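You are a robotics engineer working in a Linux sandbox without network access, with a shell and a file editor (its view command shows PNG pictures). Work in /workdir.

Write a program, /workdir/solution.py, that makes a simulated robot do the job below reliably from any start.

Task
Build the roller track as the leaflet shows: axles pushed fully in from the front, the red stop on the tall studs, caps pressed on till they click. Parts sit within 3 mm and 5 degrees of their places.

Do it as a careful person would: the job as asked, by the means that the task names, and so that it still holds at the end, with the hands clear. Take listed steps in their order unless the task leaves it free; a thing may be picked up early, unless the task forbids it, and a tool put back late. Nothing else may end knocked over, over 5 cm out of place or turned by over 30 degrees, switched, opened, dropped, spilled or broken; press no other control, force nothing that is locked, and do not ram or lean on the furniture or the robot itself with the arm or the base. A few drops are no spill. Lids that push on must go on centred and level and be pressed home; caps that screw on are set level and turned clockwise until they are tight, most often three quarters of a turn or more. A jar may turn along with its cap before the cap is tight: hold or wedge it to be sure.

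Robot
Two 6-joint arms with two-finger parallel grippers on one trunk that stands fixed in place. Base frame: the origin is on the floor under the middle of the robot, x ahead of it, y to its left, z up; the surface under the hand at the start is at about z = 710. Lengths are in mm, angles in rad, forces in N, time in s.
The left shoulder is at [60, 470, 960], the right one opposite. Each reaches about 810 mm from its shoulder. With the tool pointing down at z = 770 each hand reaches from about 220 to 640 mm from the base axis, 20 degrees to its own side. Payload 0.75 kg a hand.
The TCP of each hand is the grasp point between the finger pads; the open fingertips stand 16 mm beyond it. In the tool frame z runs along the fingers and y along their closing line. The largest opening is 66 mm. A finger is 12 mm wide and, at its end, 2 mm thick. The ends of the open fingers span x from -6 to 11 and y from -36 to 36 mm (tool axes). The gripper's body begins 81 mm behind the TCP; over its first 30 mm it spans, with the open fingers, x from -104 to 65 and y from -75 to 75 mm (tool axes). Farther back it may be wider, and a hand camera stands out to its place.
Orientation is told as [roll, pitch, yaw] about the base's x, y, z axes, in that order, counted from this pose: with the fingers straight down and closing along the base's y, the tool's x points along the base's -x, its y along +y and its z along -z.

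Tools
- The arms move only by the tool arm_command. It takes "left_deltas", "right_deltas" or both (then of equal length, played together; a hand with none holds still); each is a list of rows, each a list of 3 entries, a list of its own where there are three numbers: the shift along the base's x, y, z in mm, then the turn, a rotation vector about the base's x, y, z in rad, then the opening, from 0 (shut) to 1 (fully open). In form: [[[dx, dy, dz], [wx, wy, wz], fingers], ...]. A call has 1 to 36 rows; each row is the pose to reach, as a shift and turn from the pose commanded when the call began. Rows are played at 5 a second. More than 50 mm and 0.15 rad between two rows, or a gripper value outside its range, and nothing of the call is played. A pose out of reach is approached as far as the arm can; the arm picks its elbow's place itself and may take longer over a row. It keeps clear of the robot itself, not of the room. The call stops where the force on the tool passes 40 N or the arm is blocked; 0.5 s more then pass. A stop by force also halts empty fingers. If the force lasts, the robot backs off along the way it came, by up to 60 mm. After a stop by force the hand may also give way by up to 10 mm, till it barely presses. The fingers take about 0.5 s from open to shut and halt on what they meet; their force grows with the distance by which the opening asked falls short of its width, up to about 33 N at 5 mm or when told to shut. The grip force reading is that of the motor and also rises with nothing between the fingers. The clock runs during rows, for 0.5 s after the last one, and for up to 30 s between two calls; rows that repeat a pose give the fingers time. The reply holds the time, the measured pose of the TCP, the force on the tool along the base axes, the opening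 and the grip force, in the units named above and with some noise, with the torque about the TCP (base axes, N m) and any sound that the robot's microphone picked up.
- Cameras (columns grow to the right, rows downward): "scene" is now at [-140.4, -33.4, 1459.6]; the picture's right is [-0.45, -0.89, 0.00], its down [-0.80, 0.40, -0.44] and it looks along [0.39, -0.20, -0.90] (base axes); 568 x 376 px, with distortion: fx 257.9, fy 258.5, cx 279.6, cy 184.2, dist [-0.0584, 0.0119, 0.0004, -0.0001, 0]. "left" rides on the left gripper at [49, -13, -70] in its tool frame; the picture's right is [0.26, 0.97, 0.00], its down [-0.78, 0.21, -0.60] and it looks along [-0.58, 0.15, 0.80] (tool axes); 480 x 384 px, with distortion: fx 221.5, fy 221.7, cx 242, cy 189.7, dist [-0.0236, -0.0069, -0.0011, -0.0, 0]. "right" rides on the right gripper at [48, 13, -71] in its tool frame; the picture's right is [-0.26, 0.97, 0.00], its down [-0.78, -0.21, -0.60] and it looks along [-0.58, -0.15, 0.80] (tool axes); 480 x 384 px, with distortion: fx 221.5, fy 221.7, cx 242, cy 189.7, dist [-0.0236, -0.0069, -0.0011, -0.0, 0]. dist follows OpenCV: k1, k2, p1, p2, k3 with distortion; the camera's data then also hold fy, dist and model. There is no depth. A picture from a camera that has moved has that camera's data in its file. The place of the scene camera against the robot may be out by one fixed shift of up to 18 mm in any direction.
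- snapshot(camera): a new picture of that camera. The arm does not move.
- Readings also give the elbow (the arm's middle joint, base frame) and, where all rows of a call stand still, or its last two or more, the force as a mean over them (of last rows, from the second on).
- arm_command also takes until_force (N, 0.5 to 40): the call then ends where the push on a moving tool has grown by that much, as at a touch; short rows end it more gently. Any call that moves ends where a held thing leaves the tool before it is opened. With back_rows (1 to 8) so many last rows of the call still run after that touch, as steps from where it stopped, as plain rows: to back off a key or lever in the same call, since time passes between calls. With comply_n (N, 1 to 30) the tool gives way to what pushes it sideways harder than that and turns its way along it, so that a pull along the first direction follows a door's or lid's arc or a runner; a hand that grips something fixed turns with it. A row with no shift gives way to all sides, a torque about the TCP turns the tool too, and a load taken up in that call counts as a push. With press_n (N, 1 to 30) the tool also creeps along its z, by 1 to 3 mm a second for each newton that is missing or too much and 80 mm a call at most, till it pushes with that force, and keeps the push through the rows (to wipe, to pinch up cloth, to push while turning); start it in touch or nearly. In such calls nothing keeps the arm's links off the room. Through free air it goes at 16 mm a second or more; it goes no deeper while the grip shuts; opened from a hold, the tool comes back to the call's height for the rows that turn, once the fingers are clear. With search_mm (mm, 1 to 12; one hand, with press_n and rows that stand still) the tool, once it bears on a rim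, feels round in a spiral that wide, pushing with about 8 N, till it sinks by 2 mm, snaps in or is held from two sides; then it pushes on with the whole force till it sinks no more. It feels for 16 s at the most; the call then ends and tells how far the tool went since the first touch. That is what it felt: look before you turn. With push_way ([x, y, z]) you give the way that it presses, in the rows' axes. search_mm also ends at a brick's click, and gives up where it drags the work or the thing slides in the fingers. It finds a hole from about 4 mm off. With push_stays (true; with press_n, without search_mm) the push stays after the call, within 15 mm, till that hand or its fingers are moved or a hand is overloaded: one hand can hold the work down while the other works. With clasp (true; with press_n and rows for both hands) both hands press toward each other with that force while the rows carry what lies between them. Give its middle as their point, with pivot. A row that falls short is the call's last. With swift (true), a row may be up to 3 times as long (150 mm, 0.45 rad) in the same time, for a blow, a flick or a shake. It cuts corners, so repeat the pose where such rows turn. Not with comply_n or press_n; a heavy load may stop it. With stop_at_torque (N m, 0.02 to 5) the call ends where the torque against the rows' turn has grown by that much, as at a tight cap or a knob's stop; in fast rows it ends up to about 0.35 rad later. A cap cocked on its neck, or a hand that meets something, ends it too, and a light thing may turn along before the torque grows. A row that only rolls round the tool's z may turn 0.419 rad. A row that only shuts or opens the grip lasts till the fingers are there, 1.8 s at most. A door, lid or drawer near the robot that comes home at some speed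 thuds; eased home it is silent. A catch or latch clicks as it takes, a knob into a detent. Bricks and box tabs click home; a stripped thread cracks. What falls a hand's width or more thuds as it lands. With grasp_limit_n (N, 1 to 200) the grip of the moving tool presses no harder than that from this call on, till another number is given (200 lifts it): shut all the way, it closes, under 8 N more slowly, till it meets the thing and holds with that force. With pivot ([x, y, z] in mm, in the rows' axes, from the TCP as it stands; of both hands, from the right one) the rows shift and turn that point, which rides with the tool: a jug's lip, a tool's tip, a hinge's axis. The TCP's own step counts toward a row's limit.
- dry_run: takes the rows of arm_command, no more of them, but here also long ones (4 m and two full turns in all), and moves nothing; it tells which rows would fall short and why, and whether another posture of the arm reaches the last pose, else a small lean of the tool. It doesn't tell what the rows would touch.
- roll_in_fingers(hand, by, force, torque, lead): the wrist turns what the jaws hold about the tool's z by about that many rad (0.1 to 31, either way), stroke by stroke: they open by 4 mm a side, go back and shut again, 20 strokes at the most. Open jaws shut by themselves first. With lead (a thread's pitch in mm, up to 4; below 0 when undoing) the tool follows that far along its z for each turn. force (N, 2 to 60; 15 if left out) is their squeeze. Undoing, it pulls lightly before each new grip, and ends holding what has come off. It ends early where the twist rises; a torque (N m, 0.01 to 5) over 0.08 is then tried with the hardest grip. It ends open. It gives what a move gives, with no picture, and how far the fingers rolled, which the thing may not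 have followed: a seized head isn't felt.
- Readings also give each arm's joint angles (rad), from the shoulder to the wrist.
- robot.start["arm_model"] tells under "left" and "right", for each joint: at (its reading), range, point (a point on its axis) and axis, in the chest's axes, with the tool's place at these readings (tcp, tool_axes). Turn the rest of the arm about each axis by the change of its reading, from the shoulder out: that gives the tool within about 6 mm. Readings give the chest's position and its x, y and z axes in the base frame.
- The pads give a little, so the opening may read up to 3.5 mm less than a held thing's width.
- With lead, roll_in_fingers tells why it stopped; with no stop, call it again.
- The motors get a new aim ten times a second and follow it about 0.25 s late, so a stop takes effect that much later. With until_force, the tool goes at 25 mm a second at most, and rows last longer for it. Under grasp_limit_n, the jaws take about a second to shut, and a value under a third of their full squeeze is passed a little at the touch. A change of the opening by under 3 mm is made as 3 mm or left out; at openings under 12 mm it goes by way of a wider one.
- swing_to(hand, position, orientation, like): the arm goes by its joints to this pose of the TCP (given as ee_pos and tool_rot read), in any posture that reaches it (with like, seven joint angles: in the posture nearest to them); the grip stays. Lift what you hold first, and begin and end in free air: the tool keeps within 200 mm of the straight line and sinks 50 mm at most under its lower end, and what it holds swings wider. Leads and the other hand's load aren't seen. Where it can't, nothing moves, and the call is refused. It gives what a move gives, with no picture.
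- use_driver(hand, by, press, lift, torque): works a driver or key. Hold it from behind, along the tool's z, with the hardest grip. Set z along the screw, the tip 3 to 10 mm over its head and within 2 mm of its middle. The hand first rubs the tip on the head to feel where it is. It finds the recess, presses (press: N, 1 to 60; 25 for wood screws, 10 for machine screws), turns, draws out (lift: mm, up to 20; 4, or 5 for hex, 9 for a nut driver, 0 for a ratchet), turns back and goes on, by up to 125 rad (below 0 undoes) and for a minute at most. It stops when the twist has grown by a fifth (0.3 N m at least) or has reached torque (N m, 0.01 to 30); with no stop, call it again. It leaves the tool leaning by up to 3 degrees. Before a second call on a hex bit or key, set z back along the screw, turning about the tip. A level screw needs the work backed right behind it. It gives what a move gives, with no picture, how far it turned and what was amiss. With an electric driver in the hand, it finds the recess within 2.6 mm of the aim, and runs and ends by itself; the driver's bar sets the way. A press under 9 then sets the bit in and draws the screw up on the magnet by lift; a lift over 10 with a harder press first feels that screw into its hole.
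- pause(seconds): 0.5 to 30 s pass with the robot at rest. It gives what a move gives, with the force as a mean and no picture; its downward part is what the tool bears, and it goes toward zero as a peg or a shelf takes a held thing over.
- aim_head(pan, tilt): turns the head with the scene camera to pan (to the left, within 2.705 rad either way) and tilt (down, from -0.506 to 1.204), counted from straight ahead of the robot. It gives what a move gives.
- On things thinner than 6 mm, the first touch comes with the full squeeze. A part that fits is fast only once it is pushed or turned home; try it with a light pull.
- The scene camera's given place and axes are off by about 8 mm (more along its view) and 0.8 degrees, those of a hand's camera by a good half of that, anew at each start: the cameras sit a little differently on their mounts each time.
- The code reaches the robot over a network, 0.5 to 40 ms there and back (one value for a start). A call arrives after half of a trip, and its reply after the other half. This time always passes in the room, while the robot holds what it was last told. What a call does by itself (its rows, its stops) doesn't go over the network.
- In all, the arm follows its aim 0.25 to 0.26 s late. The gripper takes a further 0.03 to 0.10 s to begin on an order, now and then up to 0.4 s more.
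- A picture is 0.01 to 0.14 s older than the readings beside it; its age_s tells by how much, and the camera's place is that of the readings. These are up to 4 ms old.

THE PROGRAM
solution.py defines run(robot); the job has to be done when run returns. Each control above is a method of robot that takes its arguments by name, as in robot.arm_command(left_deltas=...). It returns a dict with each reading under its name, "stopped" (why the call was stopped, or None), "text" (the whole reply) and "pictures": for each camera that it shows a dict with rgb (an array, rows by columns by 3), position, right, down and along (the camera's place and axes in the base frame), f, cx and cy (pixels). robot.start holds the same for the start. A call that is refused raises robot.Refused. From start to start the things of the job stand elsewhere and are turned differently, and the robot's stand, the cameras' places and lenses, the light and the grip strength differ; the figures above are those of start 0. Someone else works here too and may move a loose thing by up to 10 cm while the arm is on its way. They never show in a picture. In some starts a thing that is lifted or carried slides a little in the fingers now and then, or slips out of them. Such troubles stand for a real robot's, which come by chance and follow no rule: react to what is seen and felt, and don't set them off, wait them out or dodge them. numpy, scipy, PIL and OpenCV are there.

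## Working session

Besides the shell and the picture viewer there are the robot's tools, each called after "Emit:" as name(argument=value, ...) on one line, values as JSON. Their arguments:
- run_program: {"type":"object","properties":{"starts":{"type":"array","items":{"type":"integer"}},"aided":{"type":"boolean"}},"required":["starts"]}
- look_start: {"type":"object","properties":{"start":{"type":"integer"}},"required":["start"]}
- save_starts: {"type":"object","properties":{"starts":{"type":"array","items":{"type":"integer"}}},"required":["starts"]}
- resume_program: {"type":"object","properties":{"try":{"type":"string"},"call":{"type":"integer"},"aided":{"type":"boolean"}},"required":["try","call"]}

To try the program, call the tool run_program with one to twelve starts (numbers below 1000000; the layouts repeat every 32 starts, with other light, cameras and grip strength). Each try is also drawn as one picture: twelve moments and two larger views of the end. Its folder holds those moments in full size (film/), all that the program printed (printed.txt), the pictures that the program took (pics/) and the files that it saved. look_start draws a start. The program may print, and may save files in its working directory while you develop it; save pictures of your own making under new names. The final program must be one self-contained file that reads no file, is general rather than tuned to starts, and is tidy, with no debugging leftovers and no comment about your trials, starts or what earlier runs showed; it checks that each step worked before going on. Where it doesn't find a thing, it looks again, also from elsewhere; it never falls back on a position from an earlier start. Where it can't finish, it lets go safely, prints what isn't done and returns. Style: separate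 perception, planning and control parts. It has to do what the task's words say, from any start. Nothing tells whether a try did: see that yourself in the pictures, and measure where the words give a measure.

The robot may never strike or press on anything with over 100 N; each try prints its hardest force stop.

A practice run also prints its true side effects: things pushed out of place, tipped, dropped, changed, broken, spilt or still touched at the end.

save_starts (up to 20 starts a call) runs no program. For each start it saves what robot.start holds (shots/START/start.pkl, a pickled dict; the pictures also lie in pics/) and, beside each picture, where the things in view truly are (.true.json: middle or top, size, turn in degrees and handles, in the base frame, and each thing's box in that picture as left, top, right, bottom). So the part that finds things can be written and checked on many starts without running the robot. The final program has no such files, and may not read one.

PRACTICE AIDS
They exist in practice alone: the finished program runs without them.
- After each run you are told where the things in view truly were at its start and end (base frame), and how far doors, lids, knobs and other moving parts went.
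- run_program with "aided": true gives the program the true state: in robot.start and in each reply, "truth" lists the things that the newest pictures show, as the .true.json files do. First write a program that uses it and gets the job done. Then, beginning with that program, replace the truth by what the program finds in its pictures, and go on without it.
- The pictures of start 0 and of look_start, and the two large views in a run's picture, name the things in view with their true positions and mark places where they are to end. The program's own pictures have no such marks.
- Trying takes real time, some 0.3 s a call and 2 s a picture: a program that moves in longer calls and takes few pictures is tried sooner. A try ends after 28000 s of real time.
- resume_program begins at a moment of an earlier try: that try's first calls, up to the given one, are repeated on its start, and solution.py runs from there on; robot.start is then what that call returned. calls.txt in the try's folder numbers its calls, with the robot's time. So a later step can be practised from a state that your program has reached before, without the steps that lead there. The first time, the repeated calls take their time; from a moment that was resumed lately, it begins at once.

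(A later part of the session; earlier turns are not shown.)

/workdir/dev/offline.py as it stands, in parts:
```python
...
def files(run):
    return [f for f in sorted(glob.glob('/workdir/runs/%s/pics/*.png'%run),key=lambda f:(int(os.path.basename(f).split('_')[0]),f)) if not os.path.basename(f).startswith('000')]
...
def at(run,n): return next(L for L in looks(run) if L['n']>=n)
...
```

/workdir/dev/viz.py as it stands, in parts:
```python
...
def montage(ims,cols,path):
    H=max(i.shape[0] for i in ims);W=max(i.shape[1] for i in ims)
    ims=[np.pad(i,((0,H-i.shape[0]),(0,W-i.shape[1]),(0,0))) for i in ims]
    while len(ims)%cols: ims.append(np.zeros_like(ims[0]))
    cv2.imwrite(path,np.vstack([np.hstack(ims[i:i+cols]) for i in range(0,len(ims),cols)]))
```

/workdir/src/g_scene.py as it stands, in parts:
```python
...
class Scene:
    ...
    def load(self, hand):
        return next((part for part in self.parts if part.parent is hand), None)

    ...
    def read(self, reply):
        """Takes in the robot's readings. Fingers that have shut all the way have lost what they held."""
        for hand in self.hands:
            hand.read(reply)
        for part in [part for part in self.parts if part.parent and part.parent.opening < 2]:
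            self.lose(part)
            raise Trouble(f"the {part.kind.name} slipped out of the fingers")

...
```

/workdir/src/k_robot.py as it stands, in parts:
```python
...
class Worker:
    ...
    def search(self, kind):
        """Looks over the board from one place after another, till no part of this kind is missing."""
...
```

```bash
cd /workdir && cat src/b_solids.py | sed -n 1,108p; cat dev/harness.py | sed -n 1,140p | cut -c1-200
```

```text
from a_math import *


class Solid:
    """A convex piece of one colour, with points sampled along its edges."""

    def __init__(self, corners, colour, traced=True):
        self.corners = np.array(corners, float)
        self.colour, self.traced = colour, traced
        hull = ConvexHull(self.corners)
        planes, face = np.unique(hull.equations.round(4) + 0.0, axis=0, return_inverse=True)
        self.normals, self.offsets = planes[:, :3], planes[:, 3]
        self.low, self.high = self.corners.min(0), self.corners.max(0)
        self.centre = (self.low + self.high) / 2
        self.radius = np.linalg.norm(self.corners - self.centre, axis=1).max()
        points, tangents, faces = [], [], []
        for i, j, k in ((i, j, k) for i, near in enumerate(hull.neighbors) for k, j in enumerate(near) if j > i):
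            if self.normals[face[i]] @ self.normals[face[j]] > 0.9999:
                continue
            a, b = self.corners[np.delete(hull.simplices[i], k)]
            n = int(norm(b - a) / 1.5) + 1
            points += [a + (b - a) * (s + 0.5) / n for s in range(n)]
            tangents += [unit(b - a)] * n
            faces += [(face[i], face[j])] * n
        self.points, self.tangents, self.faces = np.array(points), np.array(tangents), np.array(faces)
        first, second = self.normals[self.faces[:, 0]], self.normals[self.faces[:, 1]]
        self.outward = first + second
        self.sharp = (first * second).sum(1) < 0.3

    def outline(self, eye):
        """Indices of the edge points seen from the eye, and which of them are creases."""
        facing = (self.normals @ eye + self.offsets > 0)[self.faces]
        crease = facing.all(1) & self.sharp
        seen = np.flatnonzero((facing[:, 0] != facing[:, 1]) | crease)
        return seen, crease[seen]

    def hit(self, eye, rays):
        """Indices of the unit rays that come near the solid, and the distance to it along each (infinite: a miss)."""
        to_centre = self.centre - eye
        tangent = to_centre @ to_centre - self.radius ** 2
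        near = np.flatnonzero(rays @ to_centre > (tangent ** 0.5 if tangent > 0 else -np.inf))
        if not len(near):
            return near, near
        slope = self.normals @ rays[near].T
        t = -(self.normals @ eye + self.offsets)[:, None] / np.where(np.abs(slope) < 1e-9, 1e-9, slope)
        enter, leave = np.where(slope < 0, t, -np.inf).max(0), np.where(slope >= 0, t, np.inf).min(0)
        return near, np.where((enter < leave) & (enter > 0), enter, np.inf)

    def clearance(self, points):
        """How far each point lies outside the solid, at the least; negative inside."""
        beyond = np.linalg.norm(points - np.clip(points, self.low, self.high), axis=1)
        return np.maximum((points @ self.normals.T + self.offsets).max(1), np.where(beyond > 0, beyond, -np.inf))

    def skin(self, spacing):
        """Points spread over the surface."""
        points = [self.corners]
        for a, b, c in self.corners[ConvexHull(self.corners).simplices]:
            n = int(max(norm(b - a), norm(c - a), norm(c - b)) * 3 / spacing) + 1
            u, v = np.mgrid[0:n + 1, 0:n + 1].reshape(2, -1, 1) / n
            points.append((a + u * (b - a) + v * (c - a))[(u + v)[:, 0] <= 1])
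        points = np.vstack(points)
        outermost = points[np.argsort(-np.linalg.norm(points - self.corners.mean(0), axis=1))]
        return outermost[np.unique(outermost // spacing, axis=0, return_index=True)[1]]

    def shell(self, outward, spacing=None):
        """Points about so far outside the surface; some dozens unless their spacing is given."""
        scale = np.maximum(1 + 2 * outward / (self.high - self.low), 0.3)
        return self.centre + (self.skin(spacing or self.radius / 8 + 4) - self.centre) * scale


def box(xs, ys, zs, colour, traced=False):
    return Solid([(x, y, z) for x in xs for y in ys for z in zs], colour, traced)


def turned(axis, profile, centre, colour, traced=True):
    """A round solid; the profile lists (place along the axis, radius)."""
    sides = 24 if max(r for _, r in profile) > 6 else 12
    u = unit(np.cross(axis, Z if abs(axis[2]) < 0.5 else X))
    angles = np.arange(sides) * 2 * np.pi / sides
    ring = (np.outer(np.cos(angles), u) + np.outer(np.sin(angles), np.cross(axis, u))) / np.sinc(1 / sides)
    return Solid(np.vstack([ring * r + axis * s for s, r in profile]) + centre, colour, traced)


def hole(normal, radius, centre):
    """The dark mouth of a hole, as a thin disc on a face."""
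    return turned(normal, [(-0.05, radius), (0.05, radius)], centre, "hole")


class Frame:
    """A rigid thing. Its pose in its parent is known to within cov; with no cov it is taken as exact."""

    def __init__(self, local, cov=None, parent=None, solids=()):
        self.local, self.cov, self.parent, self.solids = local, cov, parent, solids

    @property
    def world(self):
        return self.local if self.parent is None else self.parent.world @ self.local

    @property
    def lineage(self):
        return [self] + (self.parent.lineage if self.parent else [])

    def freedom(self):
        """The frame that this estimate places, and how a step of the estimate moves that frame."""
        return self, np.eye(6)

    def nudge(self, step):
        self.local = nudged(self.local, step)
"""Dev wrapper: logs every call, overlays of every fit, checkpoints."""
import os;os.environ['OPENBLAS_NUM_THREADS']='1'
import sys,pickle,time,os,io,traceback,builtins,json
sys.path[:0]=['/workdir/src','/workdir/dev']
import numpy as np,cv2
import g_scene,d_vision,viz,j_arm
from g_scene import *
np.set_printoptions(precision=1,suppress=True,linewidth=220)
LOG=open('log.txt','w',buffering=1);CALLS=[];STATE=dict(n=0,t=0,truth=None,draw=True,job=None);CPU0=time.process_time()
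def say(*a): builtins._print('%4d %6.1f'%(STATE['n'],STATE['t']),*a,file=LOG)
if not hasattr(builtins,'_print'): builtins._print=builtins.print
for m in list(sys.modules.values()):
    if getattr(m,'__file__',None) and '/workdir/src' in m.__file__: m.print=say
class Spy:
    def __init__(s,robot): s.robot=robot;s.start=robot.start;s.Refused=robot.Refused;STATE['t']=robot.start.get('time',0)
    def __getattr__(s,name):
        f=getattr(s.robot,name)
        def call(**k):
            r=f(**k);STATE['n']+=1
            if 'time' in r: STATE['t']=r['time']
            if 'truth' in r: STATE['truth']=r['truth']
            if name=='snapshot': STATE['shots']=STATE.get('shots',0)+1
            if name!='snapshot':
                CALLS.append((STATE['n'],name,k,{a:b for a,b in r.items() if a not in('pictures','truth')}))
                if r.get('stopped'): say('STOPPED',name,r['stopped'])
            for l in r.get('text','').split('\n'):
                if l and not l.startswith(('time','left_','right_','left joints','right joints','chest','head pan')) and (name!='snapshot' or 'heard' in l): say('TEXT',name,l[:200])
            return r
        return call
def show(scene,tag=''):
    if not STATE['draw'] or scene.fit is None: return
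    os.makedirs('fit',exist_ok=True)
    ims=[viz.draw(e,1.5,text='%d %s'%(STATE['n'],tag)) for e in scene.fit.edges]
    if ims: viz.montage(ims,len(ims),'fit/%04d.jpg'%STATE['n'])
def wrap(cls,name,after):
    f=getattr(cls,name)
    def g(s,*a,**k):
        t=time.process_time();r=f(s,*a,**k);after(s,r,time.process_time()-t,*a,**k);return r
    setattr(cls,name,g)
def d6(v): return np.r_[v[:3],v[3:]/DEG]
def after_look(s,r,dt,hands,*a,**k):
    show(s,'look');f=s.fit
    out=['%s %s'%(h.side[0],d6(h.freedom()[1]@f.total[f.slices[f.estimates.index(h)]])) for h in hands if h in f.estimates]
    out+=['%s %s %d/%.2f'%(p.kind.name,d6(f.total[f.slices[f.estimates.index(p)]]),*f.support([p])) for p in s.parts if p.parent and p in f.estimates]
    say('look %.2fs'%dt,'kit %d/%.2f'%f.support([s.kit]+s.parts),*out)
def versus(s):
    T=STATE['truth'];T=T['things'] if isinstance(T,dict) else T
    if not T: return
    for t in T:
        if 'rail' in t['name'] and abs(t['centre'][2]-755)<2:
            R=STATE.setdefault('rails',{});R[round(t['centre'][0]/30)]=t['centre']
    R=list(STATE.get('rails',{}).values())
    for p in s.parts:
        if p.parent and R:
            front=min(R);mine=min(s.built(RAIL),key=lambda r:r.world[0,3]).world[:3,3];o=np.array(front)-mine
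            c=[t for t in T if p.kind.name in t['name']]
            if c:
                t=min(c,key=lambda t:norm(np.array(t['centre'])-o-p.world[:3,3]));ax=p.world[:3,0]
                say('TRUTH true-est',np.array(t['centre'])-o-p.world[:3,3],'yaw',t['yaw'],'tilt',t['tilt'],'z',np.array(t['foot_top_z'])-o[2],'est yaw %.1f pitch %.1f z %.1f'%(np.degrees(np.arctan2(ax
wrap(Scene,'look',after_look)
wrap(Scene,'look',lambda s,*a,**k:versus(s))
LOOKS=open('looks.pkl','wb') if not os.environ.get('OFFLINE') else None
def _pre(f):
    def g(s,hands,windows=(5,3,2),sliding=0.5):
        if LOOKS:
            f32=lambda a:np.asarray(a,np.float32)
            pickle.dump(dict(n=STATE['n']+len(hands),shot=STATE.get('shots',0),sides=[h.side for h in hands],windows=windows,sliding=sliding,
              parts=[(p.kind.name,p.local,p.cov,p.parent and p.parent.side,p.built) for p in s.parts],
              hands=[(h.errors,h.cov,h.q,h.opening,h.base,h.camera.local,h.gain) for h in s.hands]),LOOKS);LOOKS.flush()
        return f(s,hands,windows,sliding)
    return g
Scene.look=_pre(Scene.look)
wrap(Scene,'register',lambda s,r,dt,h,*a:(show(s,'register'),say('register',h.side,r,d6(h.freedom()[1]@h.errors),'%.1fs'%dt)))
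wrap(Scene,'overview',lambda s,r,dt:(show(s,'overview'),say('overview',r,inv(s.hands[0].base)[:3,3],len(s.parts),'%.1fs'%dt)))
wrap(Scene,'mount_camera',lambda s,r,dt,h,p:say('mount',h.side,r,h.camera.local[:3,3],'%.1fs'%dt))
MOVES=[]
wrap(Scene,'relocate',lambda s,r,dt,*a:None)
def after_follow(s,r,dt,postures,*a,**k):
    h=s.hand;MOVES.append((STATE['n'],h.side,postures[-1],h.q,s.aim,s.way,s.bias.copy(),h.chain.loads(h.q)))
    say('  move',h.side[0],len(postures),'miss',d6(gap(h.local,h.place(postures[-1]))),'q',(h.q-postures[-1])*1e3,'F',s.reply[h.side+'_contact_force'],'w',h.opening)
wrap(j_arm.Arm,'follow',after_follow)
class Pick(pickle.Pickler):
    def persistent_id(s,o):
        import c_model
        if isinstance(o,Spy): return 'robot'
        if isinstance(o,c_model.Kind): return 'kind:'+o.name.upper()
        if isinstance(o,(d_vision.Fit,d_vision.Picture,Solid)): return 'none'
def save(job,tag):
    os.makedirs('ck',exist_ok=True);Pick(open('ck/%04d.pkl'%STATE['n'],'wb')).dump((job,STATE['n']));say('== checkpoint',tag,'cpu %.0f'%(time.process_time()-CPU0))
def load(path,robot):
    import c_model
    class Un(pickle.Unpickler):
        def persistent_load(s,i): return robot if i=='robot' else None if i=='none' else getattr(c_model,i[5:])
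    job,STATE['n']=Un(open(path,'rb')).load();job.scene.pictures=[]
    if not hasattr(job.scene,'last_seen'): job.scene.last_seen={}
    if not hasattr(job,'clicks_before'): job.clicks_before={}
    for a in job.arms:
        if not hasattr(a,'clicks'): a.clicks=0
    for p in job.scene.parts: p.solids=p.kind.solids;p.firm=getattr(p,'firm',False)
    job.scene.kit.solids,job.scene.room.solids=kit_solids(),room_solids()
    for h in job.scene.hands:
        h.solids=hand_solids()+[camera_solid()]
        for f,s in zip(h.fingers,(-1,1)): f.solids=finger_solids(s)
    return job
def main(robot,f):
    for m in list(sys.modules.values()):
        if getattr(m,'__file__',None) and '/workdir/src' in m.__file__: m.print=say
    pickle.dump({k:v for k,v in robot.start.items() if k!='truth'},open('start.pkl','wb'))
    try: f(Spy(robot))
    except Exception: say(traceback.format_exc());builtins._print(traceback.format_exc().splitlines()[-1][:200])
    else: builtins._print(' '*1500)

try:
    import ctypes,glob
        lib=ctypes.CDLL(f)
        for n in('openblas_set_num_threads','openblas_set_num_threads64_','scipy_openblas_set_num_threads','scipy_openblas_set_num_threads64_'):
            if hasattr(lib,n): getattr(lib,n)(1)
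except Exception as e: say('threads',e)
def find_checkpoint(robot):
    t=robot.start['time']
    for d in sorted(glob.glob('/workdir/runs/*/ck/index.txt'),reverse=True):
        for l in open(d):
            n,tt,k,q=l.split()
            if abs(float(tt)-t)<60 and q==str(robot.start.get('right_joint angles')).replace(' ','')+str(robot.start.get('left_joint angles')).replace(' ',''): return os.path.dirname(d)+'/%04d.pkl'%in
def steps(robot,Job,first=None,last=99):
    k0=0
    if robot.start.get('time',1)>0: path,k0=find_checkpoint(robot);w=load(path,robot);say('resumed',path)
    else: w=Job(robot)
    todo=[(kind,step,a,c) for _,kind,step,turns in w.stages() for c,a in enumerate(turns)]
    for k,(kind,step,a,c) in enumerate(todo):
        if k0<=k<=last and (first is None or k==0 or k in first):
            say('=== step',k,step.__name__,np.array(a))
            if reason:=w.persist(step,*a):
                say('FAILED',k,reason);builtins._print('FAILED',k,reason[:80])
                if k==0 or kind and len(w.scene.built(kind))<=c: break
            r=robot.pause(seconds=0.5);w.scene.read(r);save(w,'%s; resume call %d'%(step.__name__,STATE['n']))
            open('ck/index.txt','a').write('%d %f %d %s\n'%(STATE['n'],r['time'],k+1,(str(r['right_joint angles'])+str(r['left_joint angles'])).replace(' ','')))
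    say('=== retire',w.persist(w.retire))
```

```bash
cd /workdir && cat > tmp/slips2.py <<'E'
import pickle,glob,numpy as np,re
seen={}
for f in sorted(glob.glob('runs/0[23]*/calls.pkl')):
    try: C,M=pickle.load(open(f,'rb'))
    except Exception: continue
    F=[r[s+'_finger_force'] for n,name,k,r in C for s in ('left','right') if s+'_finger_force' in r and 5<r[s+'_grip_width']<35]
    if not F: continue
    L=open(f[:-9]+'log.txt').read().split('\n')
    big=[]
    for l in L:
        m=re.search(r'look .* (rail|stop|roller|cap|axle) \[([^\]]*)\] (\d+)/([\d.]+)',l)
        if m:
            v=np.array(m[2].split(),float)
            if np.abs(v[:3]).max()>4.5 and float(m[4])>0.5: big.append('%s%s:%s'%(m[1][:2],l.split()[0],v[[0,2,4]].round().astype(int).tolist()))
    print(f[5:-10],'F%.0f'%np.percentile(F,90),len(C),' '.join(big[:5]).replace(', ',','))
E
python3 tmp/slips2.py | cut -c1-170
```

```text
020_start1 F31 448 ro133:[-2,-5,0]
020_start10 F33 395 ax701:[1,-8,-5]
020_start11 F26 328 ro118:[-3,-9,0] ax561:[1,-5,-5] ax564:[1,-6,-6] ax567:[1,-5,-5] ax620:[1,-6,-5]
020_start14 F22 47 
020_start19 F27 148 
020_start21 F33 32 ra37:[-8,0,2]
020_start3 F33 142 
020_start4 F32 454 ro238:[1,-7,-4] ro340:[-5,-3,-1]
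020_start5 F33 368 ro373:[-1,-5,-2]
020_start7 F33 82 ro177:[-2,-10,2]
021_start14 F22 207 ax180:[5,-2,-1] ax267:[5,1,3] ax297:[0,5,4]
021_start21 F33 260 
021_start46 F33 261 ra378:[0,5,0]
021_start53 F27 241 ca146:[3,-7,-2]
022_start14 F22 109 
022_start21 F33 147 ra34:[5,0,-1]
022_start46 F33 145 ra191:[5,0,-1]
023_start33 F21 555 ra81:[0,5,0] ax880:[-2,-5,5]
023_start34 F21 463 ro257:[-1,-6,-1]
023_start35 F30 543 
023_start37 F29 545 ro118:[-3,-5,0]
023_start38 F23 72 
023_start41 F33 90 ra39:[5,-7,-1]
023_start42 F33 383 ax382:[1,-5,-3] ax446:[1,-5,-3]
023_start51 F33 53 
024_start33 F21 628 ax486:[-2,6,5] ax914:[5,-1,0]
024_start35 F30 610 ro197:[1,-5,-1]
024_start38 F23 570 
024_start64 F27 465 
024_start73 F21 580 
024_start78 F23 512 ra36:[-5,0,-1] ro190:[0,-5,0] ax627:[0,6,-6]
024_start83 F33 558 ra82:[2,5,0] ro337:[5,-4,1]
024_start85 F28 563 
025_start33 F21 83 ax486:[-3,8,6]
026_start35 F30 67 
027_start33 F21 186 
028_start33 F21 109 
029_start35 F30 209 
030_start115 F22 579 ro192:[0,-6,0] ro388:[5,-4,0]
030_start141 F33 556 ax645:[-7,1,-7]
030_start35 F30 775 ax660:[-1,5,3] ax710:[1,-8,-6]
030_start73 F21 570 ro240:[0,-6,-3]
030_start78 F23 285 
030_start85 F28 622 
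030_start96 F33 585 ra34:[6,-1,0] ra38:[-6,2,0] ro295:[-3,-5,1]
030_start99 F30 89 
```

```bash
cd /workdir && grep -n "TROUBLE\|seek\|STOPPED\|FAILED" runs/030_start115/log.txt | tail -22 | cut -c1-130; grep -n "TROUBLE\|seek\|STOPPED\|FAILED" runs/030_start99/log.txt | tail -16 | cut -c1-130; cat dev/viz.py | head -40; cat > tmp/pics.py <<'E'
import sys;sys.path[:0]=['/workdir/dev']
from offline import *
ims=[]
for a in sys.argv[1:]:
    run,n=a.split(':');run=run.replace('s','_start');L=at(run,int(n));f=files(run)[L['shot']]
    im=cv2.imread(f);cv2.putText(im,a,(5,15),0,0.5,(255,255,255));ims.append(im)
viz.montage(ims,3,'/workdir/tmp/m.png')
E
```

```text
5:   5    3.0 seek roller [-16.7 199.5  14.8] 0.95
6:   5    3.0 seek roller [-127.   198.9   15.4] 0.89
7:   5    3.0 seek roller [-128.5  256.9   14.4] 0.96
8:   5    3.0 seek rail [-199.5   81.9   20.8] 0.81
9:   5    3.0 seek rail [-157.6   -2.9   21.3] 0.65
10:   5    3.0 seek stop [104.3  -0.   10.3] 0.83
25:   7   11.4 seek cap [ 79.7 273.2   9.1] 1.2
26:   7   11.4 seek cap [ 80.8 224.8   9. ] 1.11
27:   7   11.4 seek cap [ 63.6 337.9   8.3] 0.94
28:   7   11.4 seek cap [ 75.2 177.    8.7] 0.33
150:  92  114.0 TROUBLE 0 the rail would not go in
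1116: 953 1195.0 STOPPED arm_command stopped in row 5 (right hand): the held thing left the tool; the commanded pose is now the me
1118: 953 1195.0 TROUBLE 0 the stop slipped out of the fingers
1121: 957 1202.9 seek stop [112.6 -26.    8.2] 0.73
1207:1021 1301.0 TROUBLE 1 the stop would not go in
1263:1072 1354.8 TROUBLE 2 the stop would not go in
1316:1119 1402.9 TROUBLE 3 the stop would not go in
1332:1136 1429.5 TROUBLE 4 the stop needs another grip
1405:1201 1507.6 TROUBLE 5 the stop would not go in
1461:1252 1558.9 TROUBLE 6 the stop would not go in
1517:1303 1609.2 TROUBLE 7 the stop would not go in
1518:1303 1609.2 FAILED 16 the stop would not go in
75:  23   46.0 seek cap [ 80.3 275.1   8.3] 0.72
127:  55  110.0 TROUBLE 0 the rail is no longer where it was
131:  57  115.0 seek rail [-203.2   10.7   13.9] 0.97
132:  57  115.0 seek rail [-178.8    7.7   16.5] 1.02
138:  60  123.3 seek rail [-138.3    1.7   15.8] 0.8
139:  60  123.3 seek rail [-186.9    2.2   12.9] 0.65
144:  62  127.1 seek rail [-204.9    0.9   18.7] 1.11
159:  71  142.2 STOPPED arm_command stopped in row 1 (right hand): the force on the tool passed its limit at 40 N (the readings ar
162:  71  142.2 TROUBLE 1 the right arm was stopped: stopped in row 1 (right hand): the force on the tool passed its limit at 40 N
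172:  76  153.4 TROUBLE 2 the rail has moved
198:  86  170.0 TROUBLE 3 the fingers missed the rail
236: 100  200.8 TROUBLE 4 the fingers missed the rail
266: 113  224.4 TROUBLE 5 the fingers missed the rail
308: 126  258.4 TROUBLE 6 the fingers missed the rail
349: 138  285.7 TROUBLE 7 the fingers missed the rail
350: 138  285.7 FAILED 2 the fingers missed the rail
from d_vision import *
def draw(edges,k=2,rot=True,text=''):
    im=np.clip(edges.picture.rgb,0,255)[:,:,::-1];im=(255*(im/255.)**0.75).astype('u1');im=cv2.resize(im,None,fx=k,fy=k,interpolation=cv2.INTER_CUBIC)
    res=edges.residual
    px=edges.found+edges.normal*res[:,None]
    for p,q,r in zip(px,edges.quality,res):
        c=(0,0,255) if q==0 else (0,255,0) if abs(r)<0.5 else (0,255,255) if abs(r)<1 else (255,0,255)
        x,y=((p+.5)*k-.5).round().astype(int)
        if 0<=y<im.shape[0] and 0<=x<im.shape[1]: im[y:y+(2 if k>1.4 else 1),x:x+(2 if k>1.4 else 1)]=c
    if rot and im.shape[1]==int(round(480*k)): im=im[::-1,::-1].copy()
    cv2.putText(im,text,(3,14),0,0.5,(0,255,255),1)
    return im
def montage(ims,cols,path):
    H=max(i.shape[0] for i in ims);W=max(i.shape[1] for i in ims)
    ims=[np.pad(i,((0,H-i.shape[0]),(0,W-i.shape[1]),(0,0))) for i in ims]
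    while len(ims)%cols: ims.append(np.zeros_like(ims[0]))
    cv2.imwrite(path,np.vstack([np.hstack(ims[i:i+cols]) for i in range(0,len(ims),cols)]))
```

```bash
cd /workdir && sed -i "s#viz.montage(ims,3,#viz.montage([cv2.resize(i,None,fx=0.9,fy=0.9) for i in ims],3,#" tmp/pics.py && python3 tmp/pics.py 030s115:957 030s115:959 030s115:962 030s99:57 030s99:62 030s99:64
```

```text
(no output)
```

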